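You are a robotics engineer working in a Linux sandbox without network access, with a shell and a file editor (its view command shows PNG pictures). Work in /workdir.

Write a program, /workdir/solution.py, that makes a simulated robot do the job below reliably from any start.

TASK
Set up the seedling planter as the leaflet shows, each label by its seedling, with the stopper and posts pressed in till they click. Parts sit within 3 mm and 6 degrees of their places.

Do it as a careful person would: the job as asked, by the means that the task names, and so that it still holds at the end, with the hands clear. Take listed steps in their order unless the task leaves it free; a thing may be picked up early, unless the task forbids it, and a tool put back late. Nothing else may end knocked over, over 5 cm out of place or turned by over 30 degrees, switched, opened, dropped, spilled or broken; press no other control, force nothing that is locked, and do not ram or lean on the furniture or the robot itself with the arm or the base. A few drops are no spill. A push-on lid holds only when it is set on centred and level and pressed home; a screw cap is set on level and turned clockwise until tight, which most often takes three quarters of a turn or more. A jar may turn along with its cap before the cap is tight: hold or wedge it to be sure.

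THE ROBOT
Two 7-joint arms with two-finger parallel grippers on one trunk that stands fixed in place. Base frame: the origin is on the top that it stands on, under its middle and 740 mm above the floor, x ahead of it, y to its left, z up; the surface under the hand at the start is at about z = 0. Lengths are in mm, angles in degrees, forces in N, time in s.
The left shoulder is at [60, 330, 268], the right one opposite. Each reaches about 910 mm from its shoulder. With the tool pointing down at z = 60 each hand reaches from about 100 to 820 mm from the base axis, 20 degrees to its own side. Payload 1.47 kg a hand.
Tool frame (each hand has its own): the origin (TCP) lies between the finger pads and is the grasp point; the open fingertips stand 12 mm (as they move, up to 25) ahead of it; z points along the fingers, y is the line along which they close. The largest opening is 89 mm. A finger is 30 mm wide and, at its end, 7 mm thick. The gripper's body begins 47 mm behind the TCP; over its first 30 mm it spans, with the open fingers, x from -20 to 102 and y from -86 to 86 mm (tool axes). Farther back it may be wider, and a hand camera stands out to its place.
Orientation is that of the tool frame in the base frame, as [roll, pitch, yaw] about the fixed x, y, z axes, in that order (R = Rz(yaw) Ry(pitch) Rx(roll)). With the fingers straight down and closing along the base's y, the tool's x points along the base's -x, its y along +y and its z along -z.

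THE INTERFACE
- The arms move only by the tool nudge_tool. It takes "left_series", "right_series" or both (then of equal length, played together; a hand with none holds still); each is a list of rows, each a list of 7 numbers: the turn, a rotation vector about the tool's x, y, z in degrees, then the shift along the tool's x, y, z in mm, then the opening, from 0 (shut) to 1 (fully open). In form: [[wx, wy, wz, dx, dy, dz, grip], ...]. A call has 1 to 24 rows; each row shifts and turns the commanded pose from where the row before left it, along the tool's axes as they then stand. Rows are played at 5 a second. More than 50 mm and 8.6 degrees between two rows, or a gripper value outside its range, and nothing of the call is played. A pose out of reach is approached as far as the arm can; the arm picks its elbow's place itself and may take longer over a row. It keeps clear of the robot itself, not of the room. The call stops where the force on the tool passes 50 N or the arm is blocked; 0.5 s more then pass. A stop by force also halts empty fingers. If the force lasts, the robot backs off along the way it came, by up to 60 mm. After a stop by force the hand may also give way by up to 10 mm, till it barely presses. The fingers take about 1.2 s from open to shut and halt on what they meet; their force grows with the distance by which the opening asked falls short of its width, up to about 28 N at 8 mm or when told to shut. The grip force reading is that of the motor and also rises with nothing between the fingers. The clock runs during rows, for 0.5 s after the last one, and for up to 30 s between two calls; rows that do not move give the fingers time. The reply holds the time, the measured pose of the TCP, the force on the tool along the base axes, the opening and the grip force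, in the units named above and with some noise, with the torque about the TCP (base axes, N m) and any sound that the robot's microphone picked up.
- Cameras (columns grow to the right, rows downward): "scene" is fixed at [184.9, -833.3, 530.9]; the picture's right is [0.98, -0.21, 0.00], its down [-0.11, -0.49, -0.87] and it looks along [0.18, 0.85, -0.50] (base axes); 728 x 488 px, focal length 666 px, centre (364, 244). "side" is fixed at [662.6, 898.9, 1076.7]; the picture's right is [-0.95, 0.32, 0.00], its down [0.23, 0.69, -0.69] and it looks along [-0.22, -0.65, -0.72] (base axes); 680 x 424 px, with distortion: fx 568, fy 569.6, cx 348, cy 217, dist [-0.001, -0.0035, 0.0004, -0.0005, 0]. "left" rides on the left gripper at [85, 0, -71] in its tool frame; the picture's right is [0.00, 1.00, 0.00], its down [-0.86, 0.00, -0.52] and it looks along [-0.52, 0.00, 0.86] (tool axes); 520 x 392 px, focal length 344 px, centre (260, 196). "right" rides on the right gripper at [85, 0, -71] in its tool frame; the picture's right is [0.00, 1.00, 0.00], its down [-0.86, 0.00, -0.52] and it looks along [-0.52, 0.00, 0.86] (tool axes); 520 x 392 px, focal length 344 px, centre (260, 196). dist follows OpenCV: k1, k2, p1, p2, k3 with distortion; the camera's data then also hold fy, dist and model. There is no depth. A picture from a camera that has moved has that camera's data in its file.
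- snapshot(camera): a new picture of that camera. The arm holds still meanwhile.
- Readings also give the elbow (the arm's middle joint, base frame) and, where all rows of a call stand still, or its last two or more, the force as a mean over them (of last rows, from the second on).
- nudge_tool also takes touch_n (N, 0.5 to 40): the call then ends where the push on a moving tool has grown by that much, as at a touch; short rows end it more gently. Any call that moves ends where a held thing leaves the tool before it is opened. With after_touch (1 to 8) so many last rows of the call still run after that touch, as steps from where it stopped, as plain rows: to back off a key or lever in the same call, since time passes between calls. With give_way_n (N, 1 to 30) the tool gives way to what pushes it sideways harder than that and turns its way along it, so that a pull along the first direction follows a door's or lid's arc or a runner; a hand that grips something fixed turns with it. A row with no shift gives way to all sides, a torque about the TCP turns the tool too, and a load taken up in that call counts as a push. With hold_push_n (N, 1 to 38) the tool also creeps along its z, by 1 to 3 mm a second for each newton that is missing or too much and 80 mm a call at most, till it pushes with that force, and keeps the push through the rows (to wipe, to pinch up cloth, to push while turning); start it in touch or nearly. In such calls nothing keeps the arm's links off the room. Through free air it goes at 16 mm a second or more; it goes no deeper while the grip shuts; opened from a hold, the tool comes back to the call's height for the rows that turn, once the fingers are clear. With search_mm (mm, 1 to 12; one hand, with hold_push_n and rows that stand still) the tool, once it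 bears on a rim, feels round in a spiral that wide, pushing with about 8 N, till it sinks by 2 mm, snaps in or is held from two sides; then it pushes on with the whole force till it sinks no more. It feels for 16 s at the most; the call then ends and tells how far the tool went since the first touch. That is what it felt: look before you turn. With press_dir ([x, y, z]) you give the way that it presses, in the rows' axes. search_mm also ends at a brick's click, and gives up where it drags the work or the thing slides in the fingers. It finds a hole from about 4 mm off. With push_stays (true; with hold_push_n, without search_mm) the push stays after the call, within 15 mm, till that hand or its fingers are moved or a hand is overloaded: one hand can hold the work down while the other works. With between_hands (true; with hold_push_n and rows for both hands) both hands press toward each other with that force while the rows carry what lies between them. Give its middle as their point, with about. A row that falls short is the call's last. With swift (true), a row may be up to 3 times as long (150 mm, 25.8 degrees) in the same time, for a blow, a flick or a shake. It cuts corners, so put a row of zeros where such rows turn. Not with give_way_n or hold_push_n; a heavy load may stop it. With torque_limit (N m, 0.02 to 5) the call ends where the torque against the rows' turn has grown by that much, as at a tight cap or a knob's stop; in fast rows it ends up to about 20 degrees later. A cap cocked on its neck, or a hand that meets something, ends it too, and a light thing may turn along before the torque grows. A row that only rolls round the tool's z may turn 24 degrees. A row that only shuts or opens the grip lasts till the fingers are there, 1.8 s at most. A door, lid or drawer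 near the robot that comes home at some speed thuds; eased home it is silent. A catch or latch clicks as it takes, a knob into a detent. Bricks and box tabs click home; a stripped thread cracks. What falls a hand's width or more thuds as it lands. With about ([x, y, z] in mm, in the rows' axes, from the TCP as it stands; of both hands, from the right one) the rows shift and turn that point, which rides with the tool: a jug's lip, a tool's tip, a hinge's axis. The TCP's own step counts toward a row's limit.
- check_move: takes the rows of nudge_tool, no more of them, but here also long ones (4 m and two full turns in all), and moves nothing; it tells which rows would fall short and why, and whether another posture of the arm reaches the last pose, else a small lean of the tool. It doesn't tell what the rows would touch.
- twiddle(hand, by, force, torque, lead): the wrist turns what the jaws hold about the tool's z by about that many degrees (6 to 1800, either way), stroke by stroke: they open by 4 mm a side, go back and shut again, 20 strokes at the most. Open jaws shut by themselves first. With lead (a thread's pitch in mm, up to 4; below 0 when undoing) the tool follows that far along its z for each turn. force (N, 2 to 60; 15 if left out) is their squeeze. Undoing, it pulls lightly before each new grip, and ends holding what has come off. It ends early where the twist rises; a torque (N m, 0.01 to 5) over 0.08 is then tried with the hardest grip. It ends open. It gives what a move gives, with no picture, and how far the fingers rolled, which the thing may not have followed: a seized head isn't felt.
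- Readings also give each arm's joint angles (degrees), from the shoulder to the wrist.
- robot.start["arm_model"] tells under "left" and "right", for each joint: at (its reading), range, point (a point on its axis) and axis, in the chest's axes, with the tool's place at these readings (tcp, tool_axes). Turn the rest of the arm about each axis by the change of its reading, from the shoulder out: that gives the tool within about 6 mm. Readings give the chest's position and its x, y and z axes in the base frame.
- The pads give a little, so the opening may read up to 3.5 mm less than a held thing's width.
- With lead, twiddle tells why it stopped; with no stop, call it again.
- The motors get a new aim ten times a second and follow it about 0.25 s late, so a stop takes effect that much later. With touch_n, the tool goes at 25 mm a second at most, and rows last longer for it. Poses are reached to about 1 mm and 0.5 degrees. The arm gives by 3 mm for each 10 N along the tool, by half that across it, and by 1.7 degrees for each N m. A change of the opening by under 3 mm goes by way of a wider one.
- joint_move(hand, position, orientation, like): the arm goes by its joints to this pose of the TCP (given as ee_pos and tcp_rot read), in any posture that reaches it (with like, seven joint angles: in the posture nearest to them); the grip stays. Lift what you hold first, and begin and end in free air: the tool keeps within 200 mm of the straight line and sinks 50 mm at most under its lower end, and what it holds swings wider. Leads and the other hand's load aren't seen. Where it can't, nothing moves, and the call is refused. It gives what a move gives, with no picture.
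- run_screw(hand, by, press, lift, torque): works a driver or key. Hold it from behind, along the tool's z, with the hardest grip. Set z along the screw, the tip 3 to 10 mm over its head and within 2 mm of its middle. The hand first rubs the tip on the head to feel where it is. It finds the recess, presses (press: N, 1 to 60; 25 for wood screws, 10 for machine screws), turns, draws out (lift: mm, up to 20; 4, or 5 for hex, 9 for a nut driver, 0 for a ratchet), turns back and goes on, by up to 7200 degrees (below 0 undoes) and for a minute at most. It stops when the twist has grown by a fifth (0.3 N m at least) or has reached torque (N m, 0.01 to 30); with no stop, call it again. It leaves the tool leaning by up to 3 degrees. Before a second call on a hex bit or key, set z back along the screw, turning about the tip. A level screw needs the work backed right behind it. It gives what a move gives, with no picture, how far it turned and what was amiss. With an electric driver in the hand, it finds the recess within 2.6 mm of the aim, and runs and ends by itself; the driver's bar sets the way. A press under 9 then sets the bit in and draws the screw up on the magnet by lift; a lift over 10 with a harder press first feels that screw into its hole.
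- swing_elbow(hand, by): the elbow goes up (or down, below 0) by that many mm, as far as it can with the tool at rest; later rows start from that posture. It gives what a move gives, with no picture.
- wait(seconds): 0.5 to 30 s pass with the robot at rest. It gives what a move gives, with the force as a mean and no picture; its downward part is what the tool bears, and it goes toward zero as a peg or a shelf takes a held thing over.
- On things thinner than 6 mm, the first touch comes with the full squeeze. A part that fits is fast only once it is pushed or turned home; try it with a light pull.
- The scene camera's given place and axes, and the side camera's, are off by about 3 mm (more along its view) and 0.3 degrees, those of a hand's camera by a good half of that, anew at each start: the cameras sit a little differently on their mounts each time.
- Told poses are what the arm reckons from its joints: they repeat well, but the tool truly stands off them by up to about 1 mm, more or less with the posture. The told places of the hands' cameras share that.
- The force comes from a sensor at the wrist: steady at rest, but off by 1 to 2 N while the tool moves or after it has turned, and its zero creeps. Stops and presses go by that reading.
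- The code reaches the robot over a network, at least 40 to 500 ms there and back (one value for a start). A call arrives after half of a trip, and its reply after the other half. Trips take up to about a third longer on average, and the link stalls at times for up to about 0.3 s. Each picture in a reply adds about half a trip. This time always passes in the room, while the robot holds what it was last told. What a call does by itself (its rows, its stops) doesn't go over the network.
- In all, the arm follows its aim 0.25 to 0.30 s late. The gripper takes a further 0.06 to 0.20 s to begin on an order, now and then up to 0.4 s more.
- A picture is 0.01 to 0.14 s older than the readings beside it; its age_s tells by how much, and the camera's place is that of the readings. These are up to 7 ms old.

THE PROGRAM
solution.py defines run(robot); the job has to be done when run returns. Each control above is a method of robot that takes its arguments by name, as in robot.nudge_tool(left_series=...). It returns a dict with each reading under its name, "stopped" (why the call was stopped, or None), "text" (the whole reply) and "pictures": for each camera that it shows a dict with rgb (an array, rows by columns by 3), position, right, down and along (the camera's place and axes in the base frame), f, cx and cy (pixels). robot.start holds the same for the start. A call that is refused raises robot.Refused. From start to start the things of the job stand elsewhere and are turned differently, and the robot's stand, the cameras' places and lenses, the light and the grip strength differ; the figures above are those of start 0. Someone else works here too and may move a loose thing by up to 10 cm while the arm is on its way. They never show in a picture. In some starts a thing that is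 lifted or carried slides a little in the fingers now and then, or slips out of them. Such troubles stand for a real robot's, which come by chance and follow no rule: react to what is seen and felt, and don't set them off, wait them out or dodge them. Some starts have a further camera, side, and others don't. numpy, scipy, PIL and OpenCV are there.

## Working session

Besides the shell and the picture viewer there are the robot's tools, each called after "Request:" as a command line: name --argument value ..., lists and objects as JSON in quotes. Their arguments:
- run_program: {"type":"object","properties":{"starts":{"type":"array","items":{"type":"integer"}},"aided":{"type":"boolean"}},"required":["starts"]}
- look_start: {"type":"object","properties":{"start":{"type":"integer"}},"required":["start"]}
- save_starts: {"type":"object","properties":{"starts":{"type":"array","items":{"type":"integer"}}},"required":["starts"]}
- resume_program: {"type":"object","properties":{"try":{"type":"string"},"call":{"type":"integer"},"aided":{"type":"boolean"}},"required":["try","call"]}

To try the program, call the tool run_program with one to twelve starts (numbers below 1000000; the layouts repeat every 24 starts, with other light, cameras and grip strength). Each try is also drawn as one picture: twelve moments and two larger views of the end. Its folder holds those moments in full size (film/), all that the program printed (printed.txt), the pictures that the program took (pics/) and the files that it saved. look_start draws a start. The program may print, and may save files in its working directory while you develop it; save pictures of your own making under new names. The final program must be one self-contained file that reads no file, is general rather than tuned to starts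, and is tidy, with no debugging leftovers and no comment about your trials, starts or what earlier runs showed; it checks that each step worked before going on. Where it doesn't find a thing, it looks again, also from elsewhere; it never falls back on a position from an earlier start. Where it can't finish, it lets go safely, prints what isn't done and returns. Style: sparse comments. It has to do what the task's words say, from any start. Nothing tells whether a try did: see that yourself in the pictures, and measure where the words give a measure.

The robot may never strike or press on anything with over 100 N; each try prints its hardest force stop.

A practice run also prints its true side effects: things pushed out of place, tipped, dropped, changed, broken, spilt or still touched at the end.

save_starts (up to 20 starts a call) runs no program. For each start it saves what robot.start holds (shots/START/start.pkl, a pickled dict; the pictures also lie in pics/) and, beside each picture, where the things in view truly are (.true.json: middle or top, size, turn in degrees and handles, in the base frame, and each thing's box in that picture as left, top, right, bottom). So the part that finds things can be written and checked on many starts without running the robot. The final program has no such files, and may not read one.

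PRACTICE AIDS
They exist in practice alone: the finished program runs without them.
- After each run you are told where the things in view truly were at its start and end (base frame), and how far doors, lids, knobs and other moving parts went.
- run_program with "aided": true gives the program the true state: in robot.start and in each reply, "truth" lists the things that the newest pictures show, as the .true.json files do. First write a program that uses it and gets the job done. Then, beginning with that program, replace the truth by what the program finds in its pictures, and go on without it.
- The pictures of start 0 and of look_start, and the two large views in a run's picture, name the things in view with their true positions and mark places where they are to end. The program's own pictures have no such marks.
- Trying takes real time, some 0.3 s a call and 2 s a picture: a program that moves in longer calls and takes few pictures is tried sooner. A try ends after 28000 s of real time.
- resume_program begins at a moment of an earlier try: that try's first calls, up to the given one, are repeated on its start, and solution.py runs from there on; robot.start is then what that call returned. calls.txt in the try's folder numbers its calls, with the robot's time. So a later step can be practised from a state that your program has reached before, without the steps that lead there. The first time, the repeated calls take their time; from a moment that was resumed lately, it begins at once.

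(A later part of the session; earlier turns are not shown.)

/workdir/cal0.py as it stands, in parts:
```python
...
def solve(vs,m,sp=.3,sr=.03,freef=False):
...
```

```bash
cd /workdir; mkdir -p src
cat > build.sh <<'E'
#!/bin/bash
cd /workdir; python3 - "$@" <<'P'
import sys,glob
parts=[open(f).read().strip('\n') for f in sorted(glob.glob('src/[0-9]*.py'))]
open('lib.py','w').write('\n\n\n'.join(parts)+'\n')
parts+=[open(f).read().strip('\n') for f in sys.argv[1:]]
open('solution.py','w').write('\n\n\n'.join(parts)+'\n')
P
python3 -m py_compile solution.py
E
chmod +x build.sh
cat > src/00_geometry.py <<'E'
"""Sets up the seedling planter: deck, stopper, net cups, seedlings, labels, posts, light bar."""
import itertools

import cv2
import numpy as np
from scipy.optimize import least_squares
from scipy.spatial.transform import Rotation

HANDS = ("left", "right")
OTHER = {"left": "right", "right": "left"}
SIDE = {"left": 1, "right": -1}
UP = np.array([0.0, 0.0, 1.0])


class Trouble(Exception):
    """A step did not work."""


# ---------------------------------------------------------------- poses (4 x 4, mm and degrees)

def shift(x=0.0, y=0.0, z=0.0):
    pose = np.eye(4)
    pose[:3, 3] = x, y, z
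    return pose


def turn(x=0.0, y=0.0, z=0.0):
    pose = np.eye(4)
    pose[:3, :3] = cv2.Rodrigues(np.radians([x, y, z]))[0]
    return pose


def upright(x, y, z, yaw=0.0):
    return shift(x, y, z) @ turn(z=yaw)


def pointing_down(point, yaw, pitch=0.0):
    return shift(*point) @ turn(z=yaw) @ np.diag([1.0, -1, -1, 1]) @ turn(y=pitch)


def inverse(pose):
    return np.linalg.inv(pose)


def apply(pose, points):
    return np.asarray(points, float) @ pose[:3, :3].T + pose[:3, 3]


def place_of(pose):
    return pose[:3, 3].copy()


def yaw_of(pose):
    return np.degrees(np.arctan2(pose[1, 0], pose[0, 0]))


def tilt_of(pose):
    return np.degrees(np.arccos(np.clip(pose[2, 2], -1, 1)))


def turn_of(pose):
    return Rotation.from_matrix(pose[..., :3, :3]).as_rotvec(degrees=True)


def wrap(angle):
    return (angle + 180) % 360 - 180


def length(vector):
    return np.linalg.norm(vector, axis=-1)


def grid(*axes):
    return np.array(list(itertools.product(*axes)), float)


class Solid:
    """A box whose edges along z are rounded; fully rounded, it is a cylinder."""

    def __init__(self, low, high, rounding=0.0, pose=np.eye(4)):
        self.low, self.high = np.array(low, float), np.array(high, float)
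        self.rounding, self.pose = rounding, pose

    def at(self, pose):
        return Solid(self.low, self.high, self.rounding, pose @ self.pose)

    def distance(self, points):
        local = (points - self.pose[:3, 3]) @ self.pose[:3, :3]
        out = abs(local - (self.low + self.high) / 2) - (self.high - self.low) / 2
        x, y, z = out[..., 0] + self.rounding, out[..., 1] + self.rounding, out[..., 2]
        flat = np.hypot(np.maximum(x, 0), np.maximum(y, 0)) + np.minimum(np.maximum(x, y), 0) - self.rounding
        return np.hypot(np.maximum(flat, 0), np.maximum(z, 0)) + np.minimum(np.maximum(flat, z), 0)

    def corners(self):
        r = self.rounding
        inner = grid(*zip(self.low + [r, r, 0], self.high - [r, r, 0]))
        angles = np.radians(np.arange(0, 360, 15 if r else 360))
        rim = r * np.c_[np.cos(angles), np.sin(angles), 0 * angles]
        return apply(self.pose, np.unique((inner[:, None] + rim).reshape(-1, 3), axis=0))

    def points(self, spacing):
        axes = [np.linspace(a, b, int(np.ceil((b - a) / spacing)) + 1) for a, b in zip(self.low, self.high)]
        inner = apply(self.pose, grid(*axes))
        axis = apply(self.pose, grid(*[[c] for c in (self.low + self.high)[:2] / 2], axes[2]))
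        return np.vstack([inner[self.distance(inner) < 0.1], axis, self.corners()[::3 if self.rounding else 1]])


def cylinder(radius, low, high, x=0.0, y=0.0):
    return Solid([x - radius, y - radius, low], [x + radius, y + radius, high], radius)


def block(half_x, half_y, low, high, x=0.0, y=0.0):
    return Solid([x - half_x, y - half_y, low], [x + half_x, y + half_y, high])


def clearance(centres, radii, solids, limit=80.0):
    """The least gap between sets of balls (..., n, 3) and the solids."""
    gap = np.full(centres.shape[:-2], limit)
    for solid in solids:
        gap = np.minimum(gap, (solid.distance(centres) - radii).min(-1))
    return gap
E
cat > src/10_kinematics.py <<'E'
# ---------------------------------------------------------------- the robot's shape

FULL_GAP = 88.7
CAMERA_MOUNT = shift(85, 0, -70.6) @ turn(z=90) @ turn(x=-31.14)
STAND = [cylinder(45, 0, 95), Solid([-75, -28, 85], [58, 28, 130]), cylinder(18, 0, 1000).at(shift(z=100) @ turn(y=-14))]


def fingertip(gap):
    """How far the fingertips stand ahead of the TCP: the fingers swing on links."""
    return np.sqrt(55 ** 2 - (gap / 2 - 8.9) ** 2) - 30


def finger_solids(gap):
    tip, half = fingertip(gap), gap / 2
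    one = [Solid([-15, half, tip - 40], [15, half + 7, tip]),
           Solid([-16.5, half, tip - 42], [16.5, half + 12.5, tip - 9]),
           Solid([-16.5, half, tip - 75], [16.5, half + 19, tip - 38])]
    return one + [solid.at(turn(z=180)) for solid in one]


def hand_balls(gap):
    """Balls (x, y, z, radius) in the tool frame that outline the hand and its camera."""
    tip, half = fingertip(gap), gap / 2
    across = (-15, -7.5, 0, 7.5, 15)
    finger = np.vstack([grid(across, (half, half + 7), [tip], [0]),
                        grid((-16, 0, 16), [half + 12.5], (tip - 10, tip - 25), [0]),
                        grid((-16, 16), [half], (tip - 12, tip - 25, tip - 38), [0]),
                        grid((-8, 8), [half + 10], [tip - 46], [9]),
                        [[0, half + 24, tip - 57, 10], [0, half + 39, tip - 70, 12]]])
    body = np.vstack([grid((-18, 0, 18), (-39, -20, 0, 20, 39), [-61], [14]),
                      grid([0], (-20, 20), (-90, -125), [39]),
                      grid([-44], (-8, 8), (-93, -108), [17]),
                      [[0, 0, -165, 48], [93, 0, -83, 21], [65, 0, -102, 10], [48, 0, -112, 10]]])
    return np.vstack([finger, finger * [1, -1, 1, 1], body])


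class Arm:
    """Kinematics of one arm; all methods work on many postures at once."""

    def __init__(self, model, chest):
        self.rest = np.array(model["at"])
        self.low, self.high = np.array(model["range"]).T
        self.points = apply(chest, model["point"])
        axes = np.array(model["axis"]) @ chest[:3, :3].T
        self.axes = axes / length(axes)[:, None]
        self.cross = np.array([np.cross(np.eye(3), axis) for axis in self.axes])
        tool = shift(*model["tcp"])
        tool[:3, :3] = Rotation.from_matrix(np.array(model["tool_axes"]).T).as_matrix()
        self.tool = chest @ tool
        self.shoulder = self.points[0]
        x, y, z = self.shoulder
        self.column = [cylinder(66, 0, 12, x, y), cylinder(50, 0, z, x, y), block(25, 25, 0, 50, x - 75, y)]
        upper, elbow, wrist, flange = self.points[[2, 3, 4, 6]]
        knee = wrist + self.axes[4] * ((elbow - wrist) @ self.axes[4])
        heel = flange - 97 * self.tool[:3, 2]
        links = [(1, self.shoulder, 85), (2, (self.shoulder + upper) / 2, 65), (2, upper, 60), (3, elbow, 80)]
        links += [(3, knee + (wrist - knee) * s, 55) for s in (0.2, 0.4, 0.6, 0.8)]
        links += [(4, wrist, 68), (5, heel, 50), (5, (heel + flange) / 2, 45)]
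        self.ball_link, self.ball_centre, self.ball_radius = (np.array(column) for column in zip(*links))

    def links(self, joints):
        angle = np.radians(np.asarray(joints) - self.rest)[..., None, None]
        spin = np.eye(3) + np.sin(angle) * self.cross + (1 - np.cos(angle)) * (self.cross @ self.cross)
        moves = np.zeros(spin.shape[:-2] + (4, 4))
        moves[..., :3, :3] = spin
        moves[..., :3, 3] = self.points - (spin @ self.points[..., None])[..., 0]
        moves[..., 3, 3] = 1
        for i in range(1, 7):
            moves[..., i, :, :] = moves[..., i - 1, :, :] @ moves[..., i, :, :]
        return moves

    def pose(self, joints):
        return self.links(joints)[..., 6, :, :] @ self.tool

    def balls(self, joints):
        moves = self.links(joints)[..., self.ball_link, :, :]
        return (moves[..., :3, :3] @ self.ball_centre[..., None])[..., 0] + moves[..., :3, 3]

    def reach(self, poses, joints, free=np.ones(7), rounds=25):
        """Walks from the given postures to the poses; returns the postures and which arrived."""
        joints = np.array(joints, float)
        for _ in range(rounds):
            moves = self.links(joints)
            now = moves[:, 6] @ self.tool
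            twist = np.radians(turn_of(poses[:, :3, :3] @ now[:, :3, :3].transpose(0, 2, 1)))
            error = np.c_[(poses[:, :3, 3] - now[:, :3, 3]) / 300, twist]
            if length(error).max() < 1e-3:
                break
            axes = (moves[..., :3, :3] @ self.axes[..., None])[..., 0]
            points = (moves[..., :3, :3] @ self.points[..., None])[..., 0] + moves[..., :3, 3]
            slope = np.concatenate([np.cross(axes, now[:, None, :3, 3] - points) / 300, axes], -1) * free[:, None]
            normal = slope.transpose(0, 2, 1) @ slope + 1e-3 * np.eye(6)
            step = np.degrees(slope @ np.linalg.solve(normal, error[..., None]))[..., 0]
            joints += step / np.maximum(1, abs(step).max(1, keepdims=True) / 20)
        return joints, length(error) < 3e-3

    def slack(self, joints):
        return np.minimum(joints - self.low, self.high - joints).min(-1)

    def postures(self, poses, swivels):
        """Elbow-up postures with the third joint at the given angles."""
        offset = poses[:, :2, 3] - 150 * poses[:, :2, 2] - self.shoulder[:2]
        bearing = np.degrees(np.arctan2(offset[:, 1], offset[:, 0]))
        yaw = np.degrees(np.arctan2(poses[:, 0, 1], -poses[:, 1, 1]))
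        sense = np.sign(self.axes[0, 2])
        seeds = np.tile([0.0, -10, 0, 110, 0, 70, 0], (len(poses), 1))
        seeds[:, 0], seeds[:, 2], seeds[:, 6] = sense * bearing - swivels, swivels, sense * wrap(bearing - yaw)
        joints, arrived = self.reach(poses, seeds, np.array([1.0, 1, 0, 1, 1, 1, 1]))
        joints[:, [0, 4, 6]] = wrap(joints[:, [0, 4, 6]])
        return joints, arrived & (self.slack(joints) > 4)
E
./build.sh; cat > t.py <<'E'
from lib import *
import pickle,time,glob
np.set_printoptions(precision=1,suppress=True,linewidth=160)
d=pickle.load(open('shots/0/start.pkl','rb'))
A={h:Arm(d['arm_model'][h],shift(*d['chest position'])) for h in HANDS}
for f in sorted(glob.glob('runs/004_start0/c*.pkl'))[::8]:
    e=pickle.load(open(f,'rb'));h=e['hand'];T=A[h].pose(e[h+'_joint angles']);print(T[:3,3]-e[h+'_ee_pos'],wrap(Rotation.from_matrix(T[:3,:3]).as_euler('xyz',degrees=True)-e[h+'_tcp_rot']))
def look(t,dist,yaw,pitch):
    T=pointing_down([0,0,0],yaw,pitch); return shift(*(np.array(t)-apply(T@CAMERA_MOUNT,[0,0,dist])))@T
S=[((300,640),520,80,31),((430,430),500,0,31),((330,130),520,-90,31),((330,150),520,-10,0),((370,170),520,-150,0),((400,400),520,-100,-10),((380,380),520,120,-10)]
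for h in HANDS:
  for t,dist,yaw,pitch in S:
    T=look([t[0],t[1]*SIDE[h],0],dist,yaw*SIDE[h],pitch); t0=time.time()
    q,ok=A[h].postures(T[None],np.array([0.])); print(h,T[:3,3],q[0],ok,round(time.time()-t0,3))
for r in (120,150,175,200,230,700,730,760):
    o=[]
    for pitch in (0,-15,-30,15,30):
        T=pointing_down([60+r,330,33],0,pitch); q,ok=A['left'].postures(np.array([T]*4),np.array([0,30,60,90.])); o.append((pitch,ok.astype(int),q[0,[1,3,5]]))
    print(r,*[f'{a}{b}{c}' for a,b,c in o])
E
python3 t.py
```

```text
[0.4 0.1 0.1] [-0.   0.   0.1]
[-0.2 -0.1 -0.2] [ 0.1 -0.1 -0. ]
[-0.2  0.4  0.2] [-0.  -0.   0.1]
[ 0.  -0.4 -0.5] [ 0.  -0.1  0. ]
[0.4 0.  0.1] [ 0.  -0.  -0.1]
[ 0.2 -0.1  0.4] [-0.1 -0.1 -0. ]
left [293.9 605.3 415.7] [-37.8 -41.2   0.  131.2 -22.   67.6  46.6] [ True] 0.001
left [394.7 430.  395.7] [-23.6 -47.7   0.  139.2  13.7  60.4 -27.4] [ True] 0.001
left [330.  165.2 415.7] [  8.2 -38.7   0.  126.2  30.7  87.9 -81.7] [ True] 0.001
left [511.1 118.1 374.5] [25.1  4.8  0.  87.1 -0.  88.  15.1] [ True] 0.001
left [210.7  78.  374.5] [ 59.1 -34.8   0.  123.9  -0.   90.9 -90.9] [ True] 0.001
left [357.3 157.6 336.8] [ 36.4 -22.9   0.  121.1  -9.   86.3 -62.7] [ True] 0.001
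left [256.9 593.2 336.8] [-59.6 -25.3   0.  122.9   8.7  87.4  59.6] [ True] 0.001
right [ 293.9 -605.3  415.7] [-37.7 -41.2   0.  131.2 -22.   67.6  46.7] [ True] 0.001
right [ 394.7 -430.   395.7] [-23.5 -47.7   0.  139.2  13.6  60.4 -27.3] [ True] 0.001
right [ 330.  -165.2  415.7] [  8.3 -38.7   0.  126.2  30.7  87.9 -81.6] [ True] 0.001
right [ 511.1 -118.1  374.5] [25.2  4.9  0.  87.1 -0.  88.  15.2] [ True] 0.001
right [210.7 -78.  374.5] [ 59.2 -34.7   0.  123.8  -0.   90.8 -90.9] [ True] 0.002
right [ 357.3 -157.6  336.8] [ 36.4 -22.8   0.  121.1  -9.   86.3 -62.6] [ True] 0.001
right [ 256.9 -593.2  336.8] [-59.6 -25.3   0.  123.    8.7  87.4  59.6] [ True] 0.0
120 0[0 0 0 0][-115.5  202.9   93.3] -15[0 0 0 0][-41.2 185.3  50.9] -30[1 1 1 1][-17.2 172.4  54.8] 15[0 0 0 0][-115.3  206.1   80.6] 30[0 0 0 0][-21.5 216.  -44.6]
150 0[0 0 0 0][-60.2 193.6  46.5] -15[0 0 1 0][-29.4 179.4  45. ] -30[1 1 1 1][-10.8 166.7  54.2] 15[0 0 0 0][-76.4 202.5  41.3] 30[0 0 0 0][-21.9 211.2 -39.3]
175 0[0 0 0 0][-41.8 188.   33.8] -15[1 1 1 0][-22.1 174.6  42.5] -30[1 1 1 1][ -6.2 161.8  54.3] 15[0 0 0 0][-91.6 204.8  52.5] 30[0 0 0 0][-27.5 208.1 -30.5]
200 0[0 0 0 1][-30.7 182.9  27.8] -15[1 1 1 0][-16.1 169.8  41.3] -30[1 1 1 1][ -2. 157.  55.] 15[0 0 0 0][-48.3 196.5  16.8] 30[0 0 0 0][-49.9 207.8  -7.9]
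230 0[0 1 1 1][-21.4 177.1  24.4] -15[1 1 1 0][ -9.9 164.1  40.8] -30[1 1 1 0][  2.8 151.   56.2] 15[0 0 0 0][-27.9 189.2   3.7] 30[0 0 0 0][  1.5 194.5 -45.9]
700 0[1 1 1 1][61.4 54.9 63.7] -15[0 0 0 0][74.4 29.4 90.2] -30[0 0 0 0][ 77.4  24.1 102.8] 15[1 1 1 1][48.8 82.8 33.4] 30[1 1 1 1][45.  98.4  6.5]
730 0[0 0 0 0][81.8 17.4 80.5] -15[0 0 0 0][75.4 27.5 90.1] -30[0 0 0 0][ 79.1  21.4 102.6] 15[1 1 1 1][55.2 71.1 38.7] 30[1 1 1 1][49.8 89.3 10.9]
760 0[0 0 0 0][74.2 31.7 73.4] -15[0 0 0 0][76.3 25.9 89.3] -30[0 0 0 0][ 78.7  21.5 101.2] 15[1 1 1 1][63.6 55.6 45.8] 30[1 1 1 1][55.3 78.8 15.9]
```

```bash
cd /workdir; cat > src/20_motion.py <<'E'
# ---------------------------------------------------------------- moving

class Body:
    """The robot's calls, with the latest readings and the pose each hand was last told."""

    def __init__(self, robot):
        self.robot, self.reading = robot, robot.start
        chest = shift(*robot.start["chest position"])
        self.arms = {hand: Arm(robot.start["arm_model"][hand], chest) for hand in HANDS}
        self.aim = {hand: self.pose(hand) for hand in HANDS}
        self.gap = {hand: self.opening(hand) for hand in HANDS}
        self.load = {hand: np.zeros((0, 4)) for hand in HANDS}

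    def pose(self, hand):
        pose = shift(*self.reading[hand + "_ee_pos"])
        pose[:3, :3] = Rotation.from_euler("xyz", self.reading[hand + "_tcp_rot"], degrees=True).as_matrix()
        return pose

    def joints(self, hand):
        return np.array(self.reading[hand + "_joint angles"])

    def opening(self, hand):
        return float(np.clip(self.reading[hand + "_opening"], 0, FULL_GAP))

    def force(self, hand):
        return np.array(self.reading[hand + "_wrist_force"])

    def call(self, control, **arguments):
        self.reading = getattr(self.robot, control)(**arguments)
        for hand in HANDS:
            lag = inverse(self.aim[hand]) @ self.pose(hand)
            if length(place_of(lag)) > 1.3 or length(turn_of(lag)) > 0.6:
                self.aim[hand] = self.pose(hand)
        return self.reading["stopped"]

    def play(self, hand, steps, **options):
        """Plays steps (turn and shift in the tool's axes); returns why they stopped, if they did."""
        grip = float(np.clip(self.gap[hand] / FULL_GAP, 0, 1))
        for first in range(0, len(steps), 24):
            rows = [[*map(float, step), grip] for step in steps[first:first + 24]]
            for row in rows:
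                self.aim[hand] = self.aim[hand] @ shift(*row[3:6]) @ turn(*row[:3])
            try:
                stopped = self.call("nudge_tool", **{hand + "_series": rows}, **options)
            except self.robot.Refused as refusal:
                stopped = str(refusal)
            if stopped:
                self.aim[hand] = self.pose(hand)
                return stopped
        return None

    def steps(self, start, target, stride):
        spin, way = turn_of(inverse(start) @ target), place_of(target) - place_of(start)
        count = int(max(1, np.ceil(length(way) / stride), np.ceil(length(spin) / 6)))
        return [[*(spin / count), *(way / count @ (start @ turn(*(spin * i / count)))[:3, :3])] for i in range(count)]

    def glide(self, hand, target, stride=30.0, **options):
        return self.play(hand, self.steps(self.aim[hand], target, stride), **options)

    def set_gap(self, hand, gap):
        self.gap[hand] = gap
        return self.play(hand, [[0] * 6])

    def outline(self, hand, joints, gap=None, load=None):
        """Centres and radii of the balls of an arm, its hand and its load, in that order."""
        arm = self.arms[hand]
        tool = np.vstack([hand_balls(self.opening(hand) if gap is None else gap),
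                          self.load[hand] if load is None else load])
        poses = arm.pose(joints)
        centres = tool[:, :3] @ np.swapaxes(poses[..., :3, :3], -1, -2) + poses[..., None, :3, 3]
        return np.concatenate([arm.balls(joints), centres], -2), np.r_[arm.ball_radius, tool[:, 3]]

    def self_clearance(self, hand, centres, radii, other_joints=None):
        """The gap to the stand, the arm's own foot and upper arm, and the other arm."""
        arm, other = self.arms[hand], OTHER[hand]
        tool = len(arm.ball_radius)
        gap = np.minimum(clearance(centres, radii, STAND + self.arms[other].column),
                         clearance(centres[..., tool:, :], radii[tool:], arm.column))
        own = length(centres[..., tool:, None, :] - centres[..., None, :3, :]) - radii[tool:, None] - radii[:3]
        theirs, their_radii = self.outline(other, self.joints(other) if other_joints is None else other_joints)
        apart = length(centres[..., None, :] - theirs) - radii[:, None] - their_radii
        return np.minimum(gap, np.minimum(own.min((-1, -2)) + 15, apart.min((-1, -2))))

    def posture_for(self, hand, pose, solids):
        swivels = np.array([0.0, -30, 30, -60, 60])
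        joints, reached = self.arms[hand].postures(np.array([pose] * len(swivels)), swivels)
        centres, radii = self.outline(hand, joints)
        room = np.minimum(clearance(centres, radii, solids), self.self_clearance(hand, centres, radii))
        good = np.flatnonzero(reached & (room > 8))
        return joints[good[0]] if len(good) else None

    def raised(self, hand, joints, height):
        arm = self.arms[hand]
        pose = arm.pose(joints)
        if pose[2, 3] > height - 15:
            return []
        pose[2, 3] = height
        lifted, reached = arm.reach(pose[None], joints[None])
        return [lifted[0]] if reached[0] and arm.slack(lifted[0]) > 1 else []

    def routes(self, hand, goal, solids):
        """Ways through joint space to the goal that keep clear of everything, the lowest first."""
        def room(joints):
            centres, radii = self.outline(hand, joints)
            return np.minimum(clearance(centres, radii, solids), self.self_clearance(hand, centres, radii) + 10)

        start = self.joints(hand)
        wanted = min(25.0, 0.8 * room(np.array([start, goal])).min() - 1)
        middle = (start + goal) / 2
        middle[:6] = middle[0] + middle[2], -12, 0, 100, 0, 90
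        for detour, height in itertools.product(([], [middle]), (0, 170, 220, 280, 350, 420, 490)):
            stops = [start, *self.raised(hand, start, height), *detour, *self.raised(hand, goal, height), goal]
            legs = [np.linspace(a, b, int(abs(b - a).max() / 3) + 2) for a, b in zip(stops, stops[1:])]
            if all(room(leg).min() >= wanted for leg in legs):
                yield [q for a, b in zip(stops, stops[1:]) for q in np.linspace(a, b, int(abs(b - a)[0] / 80) + 2)[1:]]

    def swing(self, hand, pose, joints):
        angles = Rotation.from_matrix(pose[:3, :3]).as_euler("xyz", degrees=True)
        stopped = self.call("joint_move", hand=hand, position=place_of(pose).tolist(), orientation=angles.tolist(),
                            like=joints.tolist())
        self.aim[hand] = self.pose(hand)
        return stopped

    def travel(self, hand, pose, solids, joints=None):
        """Brings a hand through free air to a pose."""
        joints = self.posture_for(hand, pose, solids) if joints is None else joints
        if joints is None:
            raise Trouble(f"the {hand} hand has no room at {place_of(pose).round()}")
        for skipped in range(5):
            route = next(itertools.islice(self.routes(hand, joints, solids), 2 * skipped, None), None)
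            if route is None:
                break
            try:
                for stop in route:
                    stopped = self.swing(hand, pose if stop is route[-1] else self.arms[hand].pose(stop), stop)
                    if stopped:
                        raise Trouble(f"the {hand} arm was stopped on its way: {stopped}")
                return
            except self.robot.Refused:
                continue
        raise Trouble(f"the {hand} arm finds no way to {place_of(pose).round()}")
E
cat > dev_log.py <<'E'
import pickle, time
np.set_printoptions(precision=2, suppress=True, linewidth=200)
_call = Body.call
def _logged(self, control, **a):
    hand = a.get('hand') or ('left' if 'left_series' in a else 'right' if 'right_series' in a else getattr(self, '_h', 'left'))
    self._h = hand
    opt = {k: v for k, v in a.items() if k not in ('hand', 'left_series', 'right_series', 'like', 'orientation', 'position')}
    rows = a.get(hand + '_series')
    what = f"{len(rows)}x{np.sum(rows, 0)[:6].round(1)} g{rows[-1][6] * 88.7:.0f}" if rows else np.round(a.get('position', []), 1)
    try:
        out = _call(self, control, **a)
    except self.robot.Refused as e:
        print('  # REFUSED', control, hand, what, np.round(a.get('like', [])), e); raise
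    L = self.reading
    extra = [l for l in L['text'].split('\n') if not l.startswith(('left_', 'right_', 'chest', 'clock')) and 'joints allow' not in l]
    print(f"  # {L['clock']} {control[:5]} {hand[0]} {what} {opt or ''} -> {L[hand + '_ee_pos']} {L[hand + '_tcp_rot']} F{L[hand + '_wrist_force']} T{L[hand + '_wrist_torque']} o{L[hand + '_opening']}/{L[hand + '_grasp_force']}", np.round(L[hand + '_joint angles']) if control == 'joint_move' else '', extra or '')
    return out
Body.call = _logged
E
cat > exp_survey.py <<'E'
def looking(t,dist,yaw,pitch):
    T=pointing_down([0,0,0],yaw,pitch); return shift(*(np.array(t)-apply(T@CAMERA_MOUNT,[0,0,dist])))@T
def run(robot):
    b=Body(robot); shots=[]
    S=[((300,640),520,80,31),((430,430),500,0,31),((330,150),520,-10,0),((330,130),520,-90,31),((370,170),520,-150,0),((400,400),520,-100,-10),((380,380),520,120,-10)]
    solids=[block(2000,2000,-50,190)]
    for h in HANDS:
        p=b.pose(h); p[2,3]=max(p[2,3],380); b.glide(h,p,45)
    for h in sorted(HANDS,key=lambda h:-SIDE[h]*b.pose(h)[1,3]):
        t,dist,yaw,pitch=S[0]; b.travel(h,looking([t[0],t[1]*SIDE[h],0],dist,yaw*SIDE[h],pitch),solids)
    for h in HANDS:
        for t,dist,yaw,pitch in S:
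            try: b.travel(h,looking([t[0],t[1]*SIDE[h],0],dist,yaw*SIDE[h],pitch),solids)
            except Trouble as e: print(e); continue
            b.call('wait',seconds=0.5)
            r=robot.snapshot(camera=h); shots.append(dict(hand=h,pic=r['pictures'][h],pose=b.pose(h),gap=b.opening(h),joints={k:b.joints(k) for k in HANDS},truth=r['truth']))
    fixed={}
    for c in robot.start['pictures']:
        if c not in HANDS: r=robot.snapshot(camera=c); fixed[c]=r['pictures'][c]
    pickle.dump(dict(shots=shots,fixed=fixed,start=dict(robot.start)),open('survey.pkl','wb'))
    print(' '*3000)
E
./build.sh dev_log.py exp_survey.py
```

```text
(no output)
```

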